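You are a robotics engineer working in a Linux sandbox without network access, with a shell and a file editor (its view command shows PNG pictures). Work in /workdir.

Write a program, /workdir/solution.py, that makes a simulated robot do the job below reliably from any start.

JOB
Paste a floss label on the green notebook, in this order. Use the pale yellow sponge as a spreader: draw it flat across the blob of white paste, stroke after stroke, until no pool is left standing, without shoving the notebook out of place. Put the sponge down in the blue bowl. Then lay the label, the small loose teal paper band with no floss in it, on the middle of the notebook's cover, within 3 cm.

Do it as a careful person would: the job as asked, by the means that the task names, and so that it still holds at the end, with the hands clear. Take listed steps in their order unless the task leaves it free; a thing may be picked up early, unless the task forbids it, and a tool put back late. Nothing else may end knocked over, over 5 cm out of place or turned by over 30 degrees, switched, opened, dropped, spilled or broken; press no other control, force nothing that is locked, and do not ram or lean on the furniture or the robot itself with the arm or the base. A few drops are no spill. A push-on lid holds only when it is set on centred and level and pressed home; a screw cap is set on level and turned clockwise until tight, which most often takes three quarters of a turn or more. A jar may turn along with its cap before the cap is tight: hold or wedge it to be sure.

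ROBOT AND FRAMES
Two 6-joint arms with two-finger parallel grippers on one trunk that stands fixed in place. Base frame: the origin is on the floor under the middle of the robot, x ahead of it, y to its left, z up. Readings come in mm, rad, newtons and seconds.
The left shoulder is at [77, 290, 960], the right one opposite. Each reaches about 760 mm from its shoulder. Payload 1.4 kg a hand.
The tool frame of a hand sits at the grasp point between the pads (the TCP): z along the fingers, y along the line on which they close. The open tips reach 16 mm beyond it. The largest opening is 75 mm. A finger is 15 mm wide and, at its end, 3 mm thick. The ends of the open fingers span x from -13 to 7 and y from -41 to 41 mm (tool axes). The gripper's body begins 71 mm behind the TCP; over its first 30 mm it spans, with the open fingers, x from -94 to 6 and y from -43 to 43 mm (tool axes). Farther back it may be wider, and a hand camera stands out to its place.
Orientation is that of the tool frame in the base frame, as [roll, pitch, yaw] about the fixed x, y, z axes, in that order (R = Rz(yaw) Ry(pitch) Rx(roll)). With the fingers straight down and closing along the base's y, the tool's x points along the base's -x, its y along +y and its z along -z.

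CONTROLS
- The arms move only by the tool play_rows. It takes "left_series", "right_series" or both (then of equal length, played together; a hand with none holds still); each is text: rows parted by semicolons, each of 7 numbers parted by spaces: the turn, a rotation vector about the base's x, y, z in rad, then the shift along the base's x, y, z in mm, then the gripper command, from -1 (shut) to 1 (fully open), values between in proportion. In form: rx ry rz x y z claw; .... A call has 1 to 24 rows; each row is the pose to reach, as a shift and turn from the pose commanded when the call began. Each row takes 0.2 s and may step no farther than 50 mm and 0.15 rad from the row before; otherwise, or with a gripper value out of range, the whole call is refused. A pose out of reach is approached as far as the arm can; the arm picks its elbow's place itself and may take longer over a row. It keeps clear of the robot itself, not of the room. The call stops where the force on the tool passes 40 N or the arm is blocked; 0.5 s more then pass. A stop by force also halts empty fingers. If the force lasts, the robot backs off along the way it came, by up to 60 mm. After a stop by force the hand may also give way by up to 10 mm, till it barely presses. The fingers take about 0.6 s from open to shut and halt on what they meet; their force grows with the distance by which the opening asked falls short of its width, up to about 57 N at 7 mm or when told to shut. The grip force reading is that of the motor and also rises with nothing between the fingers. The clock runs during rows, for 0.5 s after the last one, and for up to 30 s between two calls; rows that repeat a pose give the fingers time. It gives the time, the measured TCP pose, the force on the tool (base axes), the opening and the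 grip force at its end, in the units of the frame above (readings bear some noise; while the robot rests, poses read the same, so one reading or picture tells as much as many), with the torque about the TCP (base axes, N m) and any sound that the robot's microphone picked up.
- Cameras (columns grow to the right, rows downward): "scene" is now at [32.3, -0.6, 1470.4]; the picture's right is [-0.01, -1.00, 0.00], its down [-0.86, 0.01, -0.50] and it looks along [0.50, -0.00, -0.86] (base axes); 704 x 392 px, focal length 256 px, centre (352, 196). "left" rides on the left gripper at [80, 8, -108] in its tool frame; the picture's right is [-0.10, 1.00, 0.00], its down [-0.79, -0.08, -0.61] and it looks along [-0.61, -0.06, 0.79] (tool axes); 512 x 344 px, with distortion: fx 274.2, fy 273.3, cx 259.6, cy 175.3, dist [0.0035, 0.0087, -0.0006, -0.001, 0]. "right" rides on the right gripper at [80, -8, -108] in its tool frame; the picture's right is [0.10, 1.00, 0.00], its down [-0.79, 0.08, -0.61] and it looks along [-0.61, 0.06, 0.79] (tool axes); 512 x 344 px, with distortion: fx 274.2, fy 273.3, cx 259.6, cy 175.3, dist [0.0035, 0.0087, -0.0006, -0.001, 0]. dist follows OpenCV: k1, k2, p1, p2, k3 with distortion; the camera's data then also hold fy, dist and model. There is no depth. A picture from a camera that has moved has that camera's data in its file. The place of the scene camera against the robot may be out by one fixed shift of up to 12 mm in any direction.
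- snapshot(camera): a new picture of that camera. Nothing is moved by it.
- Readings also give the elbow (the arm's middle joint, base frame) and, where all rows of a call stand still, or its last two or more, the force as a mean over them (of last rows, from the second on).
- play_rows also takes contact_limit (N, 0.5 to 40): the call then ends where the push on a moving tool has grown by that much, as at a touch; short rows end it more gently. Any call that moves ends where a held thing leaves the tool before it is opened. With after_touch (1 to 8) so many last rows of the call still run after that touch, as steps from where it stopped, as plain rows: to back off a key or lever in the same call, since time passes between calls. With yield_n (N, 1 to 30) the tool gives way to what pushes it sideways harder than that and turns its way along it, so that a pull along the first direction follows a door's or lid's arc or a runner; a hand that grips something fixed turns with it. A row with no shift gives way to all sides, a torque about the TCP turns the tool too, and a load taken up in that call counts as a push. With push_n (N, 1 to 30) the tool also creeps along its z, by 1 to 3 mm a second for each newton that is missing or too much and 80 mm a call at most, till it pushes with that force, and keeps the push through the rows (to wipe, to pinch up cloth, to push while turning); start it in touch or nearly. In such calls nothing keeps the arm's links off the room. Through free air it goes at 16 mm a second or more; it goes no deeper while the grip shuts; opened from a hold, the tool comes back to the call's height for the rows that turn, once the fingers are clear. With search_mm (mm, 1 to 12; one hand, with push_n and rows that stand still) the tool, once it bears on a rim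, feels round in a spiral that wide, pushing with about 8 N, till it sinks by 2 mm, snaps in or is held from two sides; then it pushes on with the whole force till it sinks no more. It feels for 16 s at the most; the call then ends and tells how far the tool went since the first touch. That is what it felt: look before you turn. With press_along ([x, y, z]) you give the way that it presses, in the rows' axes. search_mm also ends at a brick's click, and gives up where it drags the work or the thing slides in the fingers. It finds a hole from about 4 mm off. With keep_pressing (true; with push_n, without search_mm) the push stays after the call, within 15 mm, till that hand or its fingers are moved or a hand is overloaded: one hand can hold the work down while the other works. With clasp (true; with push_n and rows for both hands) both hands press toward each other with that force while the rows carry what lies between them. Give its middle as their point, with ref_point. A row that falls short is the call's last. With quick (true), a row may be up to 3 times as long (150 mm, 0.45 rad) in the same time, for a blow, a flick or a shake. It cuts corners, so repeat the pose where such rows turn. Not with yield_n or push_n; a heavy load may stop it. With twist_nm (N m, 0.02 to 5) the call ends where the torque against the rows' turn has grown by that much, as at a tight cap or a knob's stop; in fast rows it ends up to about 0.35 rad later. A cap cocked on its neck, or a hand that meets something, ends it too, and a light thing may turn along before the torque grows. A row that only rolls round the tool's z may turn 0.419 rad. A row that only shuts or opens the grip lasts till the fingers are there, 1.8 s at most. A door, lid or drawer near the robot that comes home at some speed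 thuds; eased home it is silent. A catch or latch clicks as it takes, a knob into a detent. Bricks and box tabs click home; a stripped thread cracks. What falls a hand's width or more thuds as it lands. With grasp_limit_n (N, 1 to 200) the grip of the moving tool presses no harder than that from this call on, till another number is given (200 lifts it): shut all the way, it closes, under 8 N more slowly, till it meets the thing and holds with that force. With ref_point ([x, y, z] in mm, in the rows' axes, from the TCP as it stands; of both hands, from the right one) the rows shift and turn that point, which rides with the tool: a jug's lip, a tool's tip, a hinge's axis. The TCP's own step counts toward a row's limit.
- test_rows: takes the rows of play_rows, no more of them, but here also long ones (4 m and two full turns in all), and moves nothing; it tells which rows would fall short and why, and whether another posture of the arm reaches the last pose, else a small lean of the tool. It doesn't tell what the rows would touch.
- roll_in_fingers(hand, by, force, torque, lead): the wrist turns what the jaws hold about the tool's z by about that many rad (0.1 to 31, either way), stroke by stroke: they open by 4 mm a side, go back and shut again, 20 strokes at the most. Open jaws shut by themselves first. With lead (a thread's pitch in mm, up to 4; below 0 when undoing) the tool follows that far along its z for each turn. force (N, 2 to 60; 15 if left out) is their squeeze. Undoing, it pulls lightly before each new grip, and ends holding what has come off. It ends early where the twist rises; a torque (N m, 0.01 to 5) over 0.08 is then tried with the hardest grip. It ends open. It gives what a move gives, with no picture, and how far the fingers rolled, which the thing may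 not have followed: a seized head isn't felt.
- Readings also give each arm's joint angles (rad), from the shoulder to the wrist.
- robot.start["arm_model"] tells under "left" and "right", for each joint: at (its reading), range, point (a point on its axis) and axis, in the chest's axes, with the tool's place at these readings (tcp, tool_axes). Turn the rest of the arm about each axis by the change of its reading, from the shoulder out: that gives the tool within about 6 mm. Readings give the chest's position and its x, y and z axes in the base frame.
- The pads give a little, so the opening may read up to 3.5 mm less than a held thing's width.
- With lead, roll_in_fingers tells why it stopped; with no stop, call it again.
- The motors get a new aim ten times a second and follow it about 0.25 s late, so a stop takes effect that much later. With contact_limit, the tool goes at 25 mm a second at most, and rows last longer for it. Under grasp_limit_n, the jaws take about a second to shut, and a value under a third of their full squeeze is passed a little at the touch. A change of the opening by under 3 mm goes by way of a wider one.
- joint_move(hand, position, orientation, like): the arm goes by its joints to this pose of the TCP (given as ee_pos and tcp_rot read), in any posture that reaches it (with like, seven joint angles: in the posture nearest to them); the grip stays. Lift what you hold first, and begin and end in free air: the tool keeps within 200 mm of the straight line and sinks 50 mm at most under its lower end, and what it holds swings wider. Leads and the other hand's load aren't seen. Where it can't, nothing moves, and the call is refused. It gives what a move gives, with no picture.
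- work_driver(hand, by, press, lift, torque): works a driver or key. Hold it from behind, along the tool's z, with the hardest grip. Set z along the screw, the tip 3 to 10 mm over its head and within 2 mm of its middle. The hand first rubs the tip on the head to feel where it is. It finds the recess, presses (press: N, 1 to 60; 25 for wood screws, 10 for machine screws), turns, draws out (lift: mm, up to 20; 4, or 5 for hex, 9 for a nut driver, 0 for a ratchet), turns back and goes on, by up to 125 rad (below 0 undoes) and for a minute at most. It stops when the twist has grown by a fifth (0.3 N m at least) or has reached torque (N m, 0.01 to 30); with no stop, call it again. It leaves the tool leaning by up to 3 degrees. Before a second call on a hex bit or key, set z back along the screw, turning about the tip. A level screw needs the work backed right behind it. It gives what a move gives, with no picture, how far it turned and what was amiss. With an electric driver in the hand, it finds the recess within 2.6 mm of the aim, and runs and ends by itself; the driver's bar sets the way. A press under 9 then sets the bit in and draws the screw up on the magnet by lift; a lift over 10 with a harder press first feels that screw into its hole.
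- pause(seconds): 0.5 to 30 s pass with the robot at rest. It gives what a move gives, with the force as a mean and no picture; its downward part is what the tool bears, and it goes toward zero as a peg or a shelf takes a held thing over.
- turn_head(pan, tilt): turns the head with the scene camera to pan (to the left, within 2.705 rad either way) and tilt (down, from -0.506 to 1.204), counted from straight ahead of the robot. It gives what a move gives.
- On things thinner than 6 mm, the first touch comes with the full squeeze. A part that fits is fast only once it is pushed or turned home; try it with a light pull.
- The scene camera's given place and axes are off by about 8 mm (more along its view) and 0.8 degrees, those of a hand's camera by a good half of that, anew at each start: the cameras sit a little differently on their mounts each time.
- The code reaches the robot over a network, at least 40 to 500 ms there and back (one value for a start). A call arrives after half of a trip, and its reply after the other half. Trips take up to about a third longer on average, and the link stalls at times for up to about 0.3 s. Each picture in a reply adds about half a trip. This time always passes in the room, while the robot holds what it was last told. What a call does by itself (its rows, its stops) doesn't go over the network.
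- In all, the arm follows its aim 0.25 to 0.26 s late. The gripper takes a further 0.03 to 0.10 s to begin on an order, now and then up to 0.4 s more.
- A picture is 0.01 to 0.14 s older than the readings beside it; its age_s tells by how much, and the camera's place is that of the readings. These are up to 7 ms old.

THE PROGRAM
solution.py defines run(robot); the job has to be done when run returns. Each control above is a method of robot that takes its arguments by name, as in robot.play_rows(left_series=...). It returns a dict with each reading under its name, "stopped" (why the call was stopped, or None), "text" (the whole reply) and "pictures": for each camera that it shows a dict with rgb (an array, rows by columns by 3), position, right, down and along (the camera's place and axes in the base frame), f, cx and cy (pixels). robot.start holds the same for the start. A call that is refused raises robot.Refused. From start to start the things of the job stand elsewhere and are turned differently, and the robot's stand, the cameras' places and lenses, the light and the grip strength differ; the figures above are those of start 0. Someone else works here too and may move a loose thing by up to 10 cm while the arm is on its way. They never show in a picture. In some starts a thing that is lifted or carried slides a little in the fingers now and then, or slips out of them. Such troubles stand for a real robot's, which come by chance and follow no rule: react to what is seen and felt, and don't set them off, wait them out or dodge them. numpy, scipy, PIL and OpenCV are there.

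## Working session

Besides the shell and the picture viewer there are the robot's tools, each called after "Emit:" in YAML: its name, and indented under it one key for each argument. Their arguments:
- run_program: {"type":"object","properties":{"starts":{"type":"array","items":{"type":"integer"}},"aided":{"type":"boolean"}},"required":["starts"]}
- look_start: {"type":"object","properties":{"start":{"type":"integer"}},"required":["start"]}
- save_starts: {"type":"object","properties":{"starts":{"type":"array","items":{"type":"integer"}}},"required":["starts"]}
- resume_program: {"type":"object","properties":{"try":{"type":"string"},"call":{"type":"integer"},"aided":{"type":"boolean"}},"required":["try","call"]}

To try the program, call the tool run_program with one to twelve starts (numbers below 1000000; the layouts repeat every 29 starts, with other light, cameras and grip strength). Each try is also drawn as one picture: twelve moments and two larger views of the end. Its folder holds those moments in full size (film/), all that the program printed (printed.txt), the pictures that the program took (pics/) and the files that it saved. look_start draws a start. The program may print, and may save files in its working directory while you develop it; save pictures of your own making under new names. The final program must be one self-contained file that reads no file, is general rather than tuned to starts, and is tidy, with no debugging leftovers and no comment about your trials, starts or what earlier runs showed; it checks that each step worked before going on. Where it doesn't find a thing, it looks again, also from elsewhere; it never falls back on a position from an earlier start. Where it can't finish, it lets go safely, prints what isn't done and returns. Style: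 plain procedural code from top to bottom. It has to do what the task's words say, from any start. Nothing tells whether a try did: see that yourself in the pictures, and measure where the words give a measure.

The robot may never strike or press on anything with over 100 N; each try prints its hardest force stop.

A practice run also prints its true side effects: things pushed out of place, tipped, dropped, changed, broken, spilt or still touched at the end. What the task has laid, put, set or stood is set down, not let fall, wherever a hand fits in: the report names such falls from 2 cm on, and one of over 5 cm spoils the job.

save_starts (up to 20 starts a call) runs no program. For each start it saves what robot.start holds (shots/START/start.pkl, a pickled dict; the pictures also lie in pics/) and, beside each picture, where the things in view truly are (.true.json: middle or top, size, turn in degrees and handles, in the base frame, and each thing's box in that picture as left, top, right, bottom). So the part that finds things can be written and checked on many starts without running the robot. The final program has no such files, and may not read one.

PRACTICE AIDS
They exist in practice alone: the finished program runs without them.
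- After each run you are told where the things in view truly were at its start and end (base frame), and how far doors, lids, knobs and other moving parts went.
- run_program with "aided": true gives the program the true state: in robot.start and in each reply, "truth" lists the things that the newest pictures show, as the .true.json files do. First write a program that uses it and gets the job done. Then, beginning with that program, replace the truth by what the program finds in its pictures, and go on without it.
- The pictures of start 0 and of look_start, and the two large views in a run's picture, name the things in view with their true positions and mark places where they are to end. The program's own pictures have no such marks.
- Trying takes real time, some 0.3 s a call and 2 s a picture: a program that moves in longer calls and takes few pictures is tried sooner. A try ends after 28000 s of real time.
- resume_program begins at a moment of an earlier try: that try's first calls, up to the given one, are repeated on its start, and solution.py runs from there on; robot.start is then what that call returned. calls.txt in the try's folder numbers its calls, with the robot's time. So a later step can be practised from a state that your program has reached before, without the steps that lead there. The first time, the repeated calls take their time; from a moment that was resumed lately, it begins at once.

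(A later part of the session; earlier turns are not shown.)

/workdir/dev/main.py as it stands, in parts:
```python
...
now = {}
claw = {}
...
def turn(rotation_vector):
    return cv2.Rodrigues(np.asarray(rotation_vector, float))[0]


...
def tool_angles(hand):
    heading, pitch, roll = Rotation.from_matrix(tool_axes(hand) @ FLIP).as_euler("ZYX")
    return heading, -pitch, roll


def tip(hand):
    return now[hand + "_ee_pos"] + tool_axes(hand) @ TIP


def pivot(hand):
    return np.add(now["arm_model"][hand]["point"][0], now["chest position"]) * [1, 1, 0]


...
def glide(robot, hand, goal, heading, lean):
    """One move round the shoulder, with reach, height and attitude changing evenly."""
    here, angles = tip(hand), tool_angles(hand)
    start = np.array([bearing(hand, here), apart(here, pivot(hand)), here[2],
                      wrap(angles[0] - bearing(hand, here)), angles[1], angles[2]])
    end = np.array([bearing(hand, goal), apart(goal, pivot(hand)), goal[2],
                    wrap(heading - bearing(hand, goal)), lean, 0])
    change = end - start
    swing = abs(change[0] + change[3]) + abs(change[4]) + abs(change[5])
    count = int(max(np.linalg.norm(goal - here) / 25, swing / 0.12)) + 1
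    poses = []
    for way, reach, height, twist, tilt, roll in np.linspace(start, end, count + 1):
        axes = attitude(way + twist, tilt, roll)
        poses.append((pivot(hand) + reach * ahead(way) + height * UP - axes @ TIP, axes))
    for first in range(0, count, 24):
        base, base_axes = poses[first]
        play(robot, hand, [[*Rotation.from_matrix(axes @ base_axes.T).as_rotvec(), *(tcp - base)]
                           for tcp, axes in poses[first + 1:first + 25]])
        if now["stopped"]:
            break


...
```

View /workdir/pics/h.png

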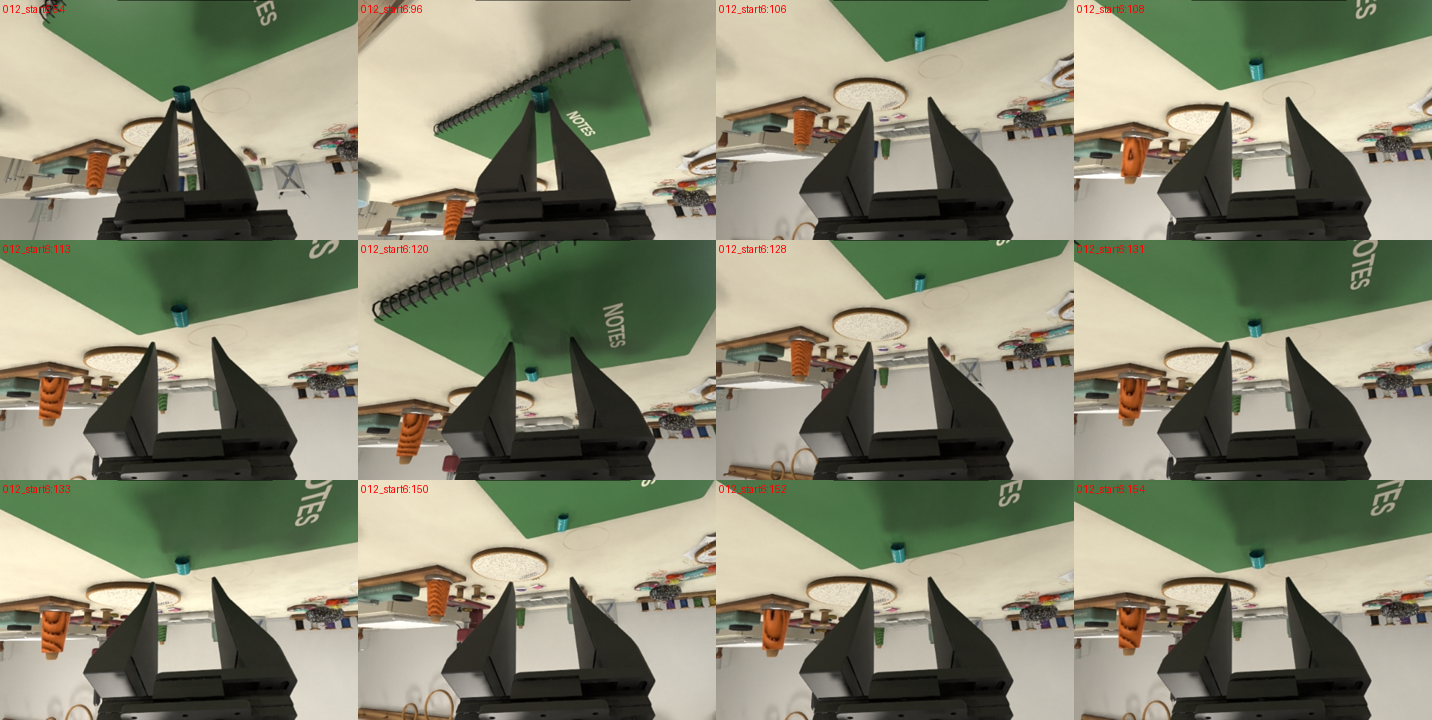

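```bash
cd /workdir; cat > dev/t10.py <<'E'
import sys,glob,pickle; sys.path.insert(0,'dev')
from main import *
np.set_printoptions(suppress=True,linewidth=200,precision=2)
for f in sorted(glob.glob(f'runs/{sys.argv[1]}/log.pkl')):
    L=pickle.load(open(f,'rb')); print(f)
    for i,(tag,r) in enumerate(L):
        if 'state' not in r: continue
        c=list(r['pictures'])[0]
        if c=='scene': continue
        now.update(r['state'])
        if not 3<now[c+'_finger_gap']<(40 if c=='right' else 20): continue
        n='dabbing sponge' if c=='right' else 'empty skein band'
        t=[x for x in r['truth'] if x['name']==n]
        if t:
            d=turn([0,0,-tool_angles(c)[0]])@(t[0]['centre']-tip(c))
            print('  ',i,c[0],'tip',tip(c).round(),'true-read',d.round(),'q',now[c+'_joint angles'][1:5],'age',r['pictures'][c].get('age_s'))
E
python dev/t10.py '012_start[2367]'; python dev/t10.py '012_start14'
```

```text
runs/012_start2/log.pkl
   26 r tip [613.   8. 824.] true-read [  3.  -8. -10.] q [1.189, 0.0, 0.621, 0.677] age 0.028
   28 r tip [588.   8. 827.] true-read [ 4. -9. -9.] q [1.091, 0.0, 0.78, 0.665] age 0.028
   43 r tip [571.  29. 786.] true-read [ 3. -7.  0.] q [1.002, 0.0, 1.173, 0.257] age 0.055
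   57 r tip [585.   6. 829.] true-read [ 4. -7. -8.] q [1.054, 0.0, 0.85, 0.623] age 0.03
   61 r tip [ 631. -307.  847.] true-read [ 4.  1. -8.] q [1.005, 0.0, 0.826, 0.824] age 0.039
   63 r tip [ 589. -381.  853.] true-read [ 5.  2. -7.] q [0.798, 0.0, 1.182, 0.668] age 0.031
   105 r tip [ 633. -305.  857.] true-read [ 5.  1. -4.] q [0.997, 0.0, 0.808, 0.836] age 0.031
   108 r tip [ 591. -381.  851.] true-read [ 6.  1. -4.] q [0.812, 0.0, 1.164, 0.675] age 0.038
   149 l tip [574.  61. 809.] true-read [-9.  9. -7.] q [1.119, 0.0, 0.737, 0.874] age 0.032
   152 l tip [548.  36. 809.] true-read [-6.  9. -6.] q [1.049, 0.0, 0.871, 0.815] age 0.036
runs/012_start3/log.pkl
   29 r tip [528. -74. 823.] true-read [14. -1.  1.] q [0.913, 0.0, 1.061, 0.813] age 0.071
   32 r tip [512. -62. 822.] true-read [14. -0.  1.] q [0.878, 0.0, 1.127, 0.791] age 0.08
   45 r tip [499. -46. 776.] true-read [12. -1. 10.] q [0.86, 0.0, 1.361, 0.51] age 0.067
   59 r tip [511. -62. 819.] true-read [14.  2.  1.] q [0.88, 0.0, 1.133, 0.785] age 0.08
   63 r tip [ 530. -382.  858.] true-read [13.  2.  2.] q [0.686, 0.0, 1.321, 0.777] age 0.094
   65 r tip [ 490. -435.  853.] true-read [13.  2.  2.] q [0.599, 0.0, 1.48, 0.723] age 0.096
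   106 l tip [489. -18. 810.] true-read [2. 6. 1.] q [1.087, 0.0, 0.773, 0.979] age 0.075
   109 l tip [472. -21. 811.] true-read [ 3.  7. -1.] q [1.009, 0.0, 0.925, 0.906] age 0.081
runs/012_start6/log.pkl
   27 r tip [577. -22. 820.] true-read [-1. -8. -1.] q [1.155, 0.0, 0.635, 0.873] age 0.052
   30 r tip [597.   7. 824.] true-read [-1. -9. -4.] q [1.112, 0.0, 0.761, 0.641] age 0.032
   41 r tip [575.  29. 784.] true-read [ -2. -11.   2.] q [1.115, 0.0, 0.913, 0.492] age 0.051
   54 r tip [590.   7. 818.] true-read [-3. -7. -2.] q [1.166, 0.0, 0.66, 0.742] age 0.057
   58 r tip [ 445. -255.  855.] true-read [ 0. -1.  1.] q [0.283, 0.0, 1.963, 0.449] age 0.043
   60 r tip [ 456. -315.  856.] true-read [-0.  1.  2.] q [0.302, 0.0, 1.934, 0.45] age 0.024
   94 l tip [537.  37. 807.] true-read [16. -8. 26.] q [1.145, 0.0, 0.677, 1.004] age 0.026
   96 l tip [500.  80. 803.] true-read [-31. -10. -16.] q [0.827, 0.0, 1.299, 0.679] age 0.034
   182 l tip [549.  20. 802.] true-read [-51.  -7. -19.] q [0.843, 0.0, 1.37, 0.284] age 0.052
   184 l tip [621.   8. 834.] true-read [ 19. -11.  33.] q [1.171, 0.0, 0.621, 0.695] age 0.042
   187 l tip [541.  23. 825.] true-read [-33.  -9. -26.] q [0.768, 0.0, 1.414, 0.304] age 0.043
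   189 l tip [598.  15. 836.] true-read [ 14. -10.  26.] q [1.033, 0.0, 0.867, 0.609] age 0.034
   192 l tip [520.  83. 830.] true-read [ 10. -10.  19.] q [0.606, 0.0, 1.662, 0.237] age 0.054
runs/012_start7/log.pkl
   27 r tip [505.  19. 824.] true-read [ 3. -8. -2.] q [1.112, 0.0, 0.675, 1.012] age 0.098
   30 r tip [487.  14. 824.] true-read [ 4. -9. -3.] q [1.016, 0.0, 0.862, 0.939] age 0.109
   44 r tip [470.  29. 780.] true-read [ 4. -9.  6.] q [0.92, 0.0, 1.234, 0.572] age 0.094
   58 r tip [478.   9. 824.] true-read [ 4. -7. -1.] q [0.953, 0.0, 0.981, 0.883] age 0.121
   60 r tip [473.  34. 832.] true-read [ 4. -9. -1.] q [0.99, 0.0, 0.88, 0.932] age 0.108
   64 r tip [ 498. -299.  853.] true-read [ 4.  0. -0.] q [0.559, 0.0, 1.543, 0.709] age 0.113
   66 r tip [ 472. -384.  854.] true-read [ 3.  2. -1.] q [0.487, 0.0, 1.651, 0.663] age 0.11
   158 l tip [439.  87. 809.] true-read [-4.  6.  1.] q [0.62, 0.0, 1.627, 0.578] age 0.116
   160 l tip [424.  59. 803.] true-read [-5.  6.  1.] q [0.653, 0.0, 1.595, 0.597] age 0.096
runs/012_start14/log.pkl
   27 r tip [591. -72. 827.] true-read [29.  8. 33.] q [1.138, 0.0, 0.641, 0.916] age 0.045
   29 r tip [ 530. -136.  815.] true-read [-22.   8. -19.] q [0.721, 0.0, 1.463, 0.497] age 0.05
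   31 r tip [605. -65. 831.] true-read [24.  9. 31.] q [1.101, 0.0, 0.721, 0.789] age 0.04
   73 r tip [591. -72. 819.] true-read [10.  9.  9.] q [1.091, 0.0, 0.766, 0.813] age 0.027
   75 r tip [582. -74. 806.] true-read [11.  8.  9.] q [1.075, 0.0, 0.843, 0.777] age 0.046
   83 r tip [558. -48. 775.] true-read [12. 10. 12.] q [1.037, 0.0, 1.044, 0.606] age 0.051
   96 r tip [581. -70. 806.] true-read [10. 11.  9.] q [1.101, 0.0, 0.789, 0.819] age 0.03
   100 r tip [ 542. -334.  859.] true-read [ 0.  1. -5.] q [0.623, 0.0, 1.438, 0.639] age 0.052
   102 r tip [ 522. -396.  858.] true-read [15. -2. 10.] q [0.576, 0.0, 1.518, 0.597] age 0.04
   104 r tip [ 500. -392.  854.] true-read [16. -2. 10.] q [0.503, 0.0, 1.649, 0.546] age 0.025
   144 l tip [554. -11. 804.] true-read [-5. -6.  5.] q [1.143, 0.0, 0.728, 0.801] age 0.044
   147 l tip [549.   7. 810.] true-read [-5. -8.  5.] q [1.016, 0.0, 0.953, 0.684] age 0.023
```

```bash
cd /workdir; cat > solution.py <<'E'
import numpy as np
def run(robot):
    r = robot.start
    print(r['t'], r['left_ee_pos'], r['left_joint angles'])
    for i in range(10):
        s = robot.snapshot(camera="left")
        t = [x['centre'] for x in s['truth'] if x['name'] == 'empty skein band']
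        print('  cam', np.round(s['pictures']['left']['position']), np.round(s['pictures']['left']['along'], 2), t)
        if i % 3 == 2:
            r = robot.pause(seconds=1)
            print(r['t'], r['left_ee_pos'], r['left_joint angles'])
E
```

```text
(no output)
```

Emit:
resume_program:
  try: "012_start6"
  call: 93
  aided: true

```text
start 6: the program ran to its end; ended at 131 s after 13 calls; force stops 0; side effects: empty band is still touched; picture: runs/013_start6/film.png
truly, at the start (base frame, mm): dabbing sponge middle [498.0, -110.0, 774.0]; water bowl top [449.0, -322.0, 765.0], turned -107.0 degrees; empty skein band middle [400.0, 214.0, 763.0], turned 21.0 degrees; pattern notebook middle [540.0, 45.0, 766.0], turned 2.0 degrees; water bowl middle [449.0, -322.0, 788.0], turned -107.0 degrees
truly, at the end (base frame, mm): dabbing sponge middle [455.0, -321.0, 779.0]; water bowl top [449.0, -322.0, 765.0], turned -107.0 degrees; empty skein band middle [532.0, 31.0, 807.0], turned -45.0 degrees; pattern notebook middle [540.0, 45.0, 766.0], turned 2.0 degrees; practice hoop middle [740.0, -148.0, 765.0], turned -70.0 degrees; water bowl middle [449.0, -322.0, 788.0], turned -107.0 degrees; tiger embroidery hoop middle [814.0, 251.0, 767.0], turned -90.0 degrees; linen cloth middle [786.0, 284.0, 764.0]; floss cone middle [715.0, -320.0, 824.0], turned -90.0 degrees; thread offcut middle [914.0, 158.0, 762.0]; thread offcut middle [919.0, 160.0, 762.0]; floss bobbin middle [900.0, -150.0, 763.0], turned -65.0 degrees; thread offcut middle [925.0, 163.0, 761.0]; flame floss skein middle [906.0, 259.0, 768.0], turned -90.0 degrees; floss bobbin middle [905.0, -205.0, 763.0], turned -105.0 degrees
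truly, parts that move: winder chuck turns from 0 (shut) to 360 (open) degrees: 0 at the start, 0 to 0 on the way, 0 at the end; winder crank turns from 0 (shut) to 360 (open) degrees: 0 at the start, 0 to 0 on the way, 0 at the end
123.4 [537.8, 36.6, 826.4] [0.503, 1.15, 0.0, 0.656, 1.021, 1.566, 0.007]
  cam [446.  96. 901.] [ 0.69 -0.44 -0.57] [[552.0, 20.0, 838.0]]
  cam [448.  96. 899.] [ 0.69 -0.45 -0.57] [[549.0, 21.0, 830.0]]
  cam [448.  96. 899.] [ 0.69 -0.45 -0.57] [[544.0, 24.0, 822.0]]
125.8 [537.4, 36.9, 818.5] [0.503, 1.169, 0.0, 0.651, 1.018, 1.566, 0.007]
  cam [447.  96. 897.] [ 0.69 -0.44 -0.57] [[532.0, 31.0, 807.0]]
  cam [447.  96. 897.] [ 0.69 -0.45 -0.57] [[532.0, 31.0, 807.0]]
  cam [447.  96. 897.] [ 0.69 -0.45 -0.57] [[532.0, 31.0, 807.0]]
128.3 [537.3, 36.8, 818.6] [0.503, 1.169, 0.0, 0.651, 1.018, 1.566, 0.007]
  cam [447.  96. 898.] [ 0.69 -0.45 -0.57] [[532.0, 31.0, 807.0]]
  cam [447.  96. 898.] [ 0.69 -0.45 -0.57] [[532.0, 31.0, 807.0]]
  cam [447.  96. 898.] [ 0.69 -0.45 -0.57] [[532.0, 31.0, 807.0]]
130.7 [537.2, 36.7, 818.6] [0.503, 1.169, 0.0, 0.651, 1.018, 1.566, 0.005]
  cam [447.  96. 898.] [ 0.69 -0.45 -0.57] [[532.0, 31.0, 807.0]]
```

```bash
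cd /workdir; cat dev/main.py > solution.py; cat >> solution.py <<'E'

import pickle
np.set_printoptions(suppress=True, linewidth=200, precision=1)
AM = %s
def watch(robot, n):
    o = []
    for i in range(n):
        s = robot.snapshot(camera="left")
        t = [x['centre'] for x in s['truth'] if x['name'] == 'empty skein band']
        o.append(t[0] if t else [0, 0, 0])
    t0 = now['t']; now.update(robot.pause(seconds=.5))
    o = np.array(o)
    print('  x', (o[:, 0] - o[-1, 0]).astype(int), '\n  z', (o[:, 2] - o[-1, 2]).astype(int), 'end-read', o[-1] - tip('left'), 'dt', round(now['t'] - t0, 1), now['left_joint angles'][1:5])
def run(robot):
    now.update(robot.start); now['arm_model'] = AM; claw.update(left=-1)
    glide(robot, 'left', np.array([535.5, 34.1, 805]), -.51, .335); print(now['t'], tip('left'), now['left_joint angles']); watch(robot, 16)
    glide(robot, 'left', np.array([497.7, 85.6, 805]), -.46, .335); print(now['t'], tip('left')); watch(robot, 8)
    glide(robot, 'left', np.array([535.5, 34.1, 805]), -.51, .335); print(now['t'], tip('left')); watch(robot, 8)
E
python - <<'E'
import pickle
L=pickle.load(open('runs/012_start6/log.pkl','rb'))
s=open('solution.py').read().replace('AM = %s','AM = '+repr(L[0][1]['arm_model'])); open('solution.py','w').write(s)
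for i in (91,92,93): print(L[i][1]['t'],L[i][1]['left_joint angles'])
E
```

```text
121.7 [0.25, 0.499, 0.0, 2.082, 0.361, 1.831, 0.901]
122.8 [0.248, 0.405, 0.0, 2.037, 0.511, 1.831, 0.899]
125.5 [0.503, 1.145, 0.0, 0.677, 1.004, 1.566, 0.005]
```

Emit:
resume_program:
  try: "012_start6"
  call: 92
  aided: true

```text
start 6: the program ran to its end; ended at 138 s after 38 calls; force stops 0; side effects: empty band is still touched; picture: runs/014_start6/film.png
truly, at the start (base frame, mm): dabbing sponge middle [498.0, -110.0, 774.0]; water bowl top [449.0, -322.0, 765.0], turned -107.0 degrees; empty skein band middle [400.0, 214.0, 763.0], turned 21.0 degrees; pattern notebook middle [540.0, 45.0, 766.0], turned 2.0 degrees; water bowl middle [449.0, -322.0, 788.0], turned -107.0 degrees
truly, at the end (base frame, mm): dabbing sponge middle [455.0, -321.0, 779.0]; water bowl top [449.0, -322.0, 765.0], turned -107.0 degrees; empty skein band middle [537.0, 28.0, 822.0], turned -45.0 degrees; pattern notebook middle [540.0, 45.0, 766.0], turned 2.0 degrees; practice hoop middle [740.0, -148.0, 765.0], turned -70.0 degrees; water bowl middle [449.0, -322.0, 788.0], turned -107.0 degrees; tiger embroidery hoop middle [814.0, 251.0, 767.0], turned -90.0 degrees; linen cloth middle [786.0, 284.0, 764.0]; floss cone middle [715.0, -320.0, 824.0], turned -90.0 degrees; thread offcut middle [914.0, 158.0, 762.0]; floss bobbin middle [900.0, -150.0, 763.0], turned -65.0 degrees; thread offcut middle [925.0, 163.0, 761.0]; floss bobbin middle [905.0, -205.0, 763.0], turned -105.0 degrees; flame floss skein middle [906.0, 259.0, 768.0], turned -90.0 degrees
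truly, parts that move: winder chuck turns from 0 (shut) to 360 (open) degrees: 0 at the start, 0 to 0 on the way, 0 at the end; winder crank turns from 0 (shut) to 360 (open) degrees: 0 at the start, 0 to 0 on the way, 0 at the end
123.6 [535.7  35.7 808.3] [0.503, 1.134, 0.0, 0.693, 0.995, 1.562, 0.01]
  x [17 10  4  1  1  1  1  1  0  0  0  0  0  0  0  0] 
  z [21 11  4  0  0  0  0  0  0  0  0  0  0  0  0  0] end-read [-4.1 -7.2  7.1] dt 5.4 [1.138, 0.0, 0.696, 0.99]
130.3 [498.2  79.8 802.3]
  x [-20 -12  -4   0   0   0   0   0] 
  z [-19 -12  -4  -1   0   0   0   0] end-read [ -2.3 -10.9   9. ] dt 3.3 [0.81, 0.0, 1.337, 0.661]
134.9 [537.7  37.1 812.2]
  x [12  9  3  0  0  0  0  0] 
  z [18 12  4  0  0  0  0  0] end-read [-3.5 -7.   7.3] dt 3.2 [1.112, 0.0, 0.716, 0.969]
```

```bash
cd /workdir; python - <<'E'
s=open('solution.py').read()
s=s.replace("np.linalg.norm(goal - here) / 25","np.linalg.norm(goal - here) / V[0]")
s=s[:s.rindex('def run(robot):')]+'''V=[25]
def run(robot):
    now.update(robot.start); now['arm_model'] = AM; claw.update(left=-1)
    A, B = np.array([535.5, 34.1, 825]), np.array([497.7, 85.6, 825])
    glide(robot, 'left', B, -.46, .335); now.update(robot.pause(seconds=1))
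    for v, lean in ((25, .36), (12, .36), (6, .36), (25, .6), (12, .6)):
        V[0] = 25; glide(robot, 'left', B, -.46, lean); now.update(robot.pause(seconds=1)); V[0] = v
        print('speed', v, 'lean', lean)
        glide(robot, 'left', A, -.51, lean); watch(robot, 4)
        glide(robot, 'left', B, -.46, lean); watch(robot, 4)
    V[0] = 25; print('up, down, lean')
    glide(robot, 'left', B + [0, 0, 70], -.46, .6); watch(robot, 4)
    glide(robot, 'left', B, -.46, .6); watch(robot, 4)
    glide(robot, 'left', B, -.46, .3); watch(robot, 4)
'''
open('solution.py','w').write(s)
E
```

```text
(no output)
```

Emit:
resume_program:
  try: "012_start6"
  call: 92
  aided: true

```text
start 6: the program ran to its end; ended at 190 s after 90 calls; force stops 0; side effects: none; picture: runs/015_start6/film.png
truly, at the start (base frame, mm): dabbing sponge middle [498.0, -110.0, 774.0]; water bowl top [449.0, -322.0, 765.0], turned -107.0 degrees; empty skein band middle [400.0, 214.0, 763.0], turned 21.0 degrees; pattern notebook middle [540.0, 45.0, 766.0], turned 2.0 degrees; water bowl middle [449.0, -322.0, 788.0], turned -107.0 degrees
truly, at the end (base frame, mm): dabbing sponge middle [455.0, -321.0, 779.0]; water bowl top [449.0, -322.0, 765.0], turned -107.0 degrees; empty skein band middle [456.0, 164.0, 763.0], turned -40.0 degrees; pattern notebook middle [508.0, -49.0, 766.0], turned 1.0 degrees; water bowl middle [449.0, -322.0, 788.0], turned -107.0 degrees; practice hoop middle [740.0, -148.0, 765.0], turned -70.0 degrees; linen cloth middle [786.0, 284.0, 764.0]; tiger embroidery hoop middle [814.0, 251.0, 767.0], turned -90.0 degrees; parked thread middle [844.0, 217.0, 770.0]; thread offcut middle [925.0, 163.0, 761.0]
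truly, parts that move: hoop thumb screw turns from -360 (shut) to 360 (open) degrees: -0 at the start, -0 to -0 on the way, -0 at the end
speed 25 lean 0.36
  x [0 0 0 0] 
  z [0 0 0 0] end-read [-535.8  -33.  -825.6] dt 2.2 [1.068, 0.0, 0.757, 0.962]
  x [456   0   0   0] 
  z [763   0   0   0] end-read [-490.6  -86.1 -808.9] dt 2.2 [0.782, 0.0, 1.351, 0.679]
speed 12 lean 0.36
  x [0 0 0 0] 
  z [0 0 0 0] end-read [-542.2  -34.3 -844.7] dt 2.3 [1.016, 0.0, 0.789, 0.935]
  x [0 0 0 0] 
  z [0 0 0 0] end-read [-490.6  -85.3 -807.5] dt 2.3 [0.794, 0.0, 1.335, 0.693]
speed 6 lean 0.36
  x [0 0 0 0] 
  z [0 0 0 0] end-read [-540.6  -36.2 -841.1] dt 2.2 [1.016, 0.0, 0.803, 0.93]
  x [0 0 0 0] 
  z [0 0 0 0] end-read [-493.4  -84.8 -812.2] dt 2.2 [0.785, 0.0, 1.33, 0.691]
speed 25 lean 0.6
  x [0 0 0 0] 
  z [0 0 0 0] end-read [-537.5  -37.  -833.4] dt 2.2 [0.742, 0.0, 1.41, 0.368]
  x [0 0 0 0] 
  z [0 0 0 0] end-read [-495.8  -83.4 -816.9] dt 2.2 [0.586, 0.0, 1.726, 0.246]
speed 12 lean 0.6
  x [0 0 0 0] 
  z [0 0 0 0] end-read [-538.6  -36.5 -835.2] dt 2.4 [0.744, 0.0, 1.4, 0.374]
  x [0 0 0 0] 
  z [0 0 0 0] end-read [-493.6  -82.8 -815.4] dt 2.2 [0.59, 0.0, 1.726, 0.251]
up, down, lean
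  x [0 0 0 0] 
  z [0 0 0 0] end-read [-497.2  -85.6 -892.3] dt 2.2 [0.469, 0.0, 1.593, 0.478]
  x [0 0 0 0] 
  z [0 0 0 0] end-read [-500.9  -83.9 -839.3] dt 2.2 [0.539, 0.0, 1.721, 0.262]
  x [0 0 0 0] 
  z [0 0 0 0] end-read [-497.   -87.  -823.5] dt 2.1 [0.81, 0.0, 1.239, 0.785]
```

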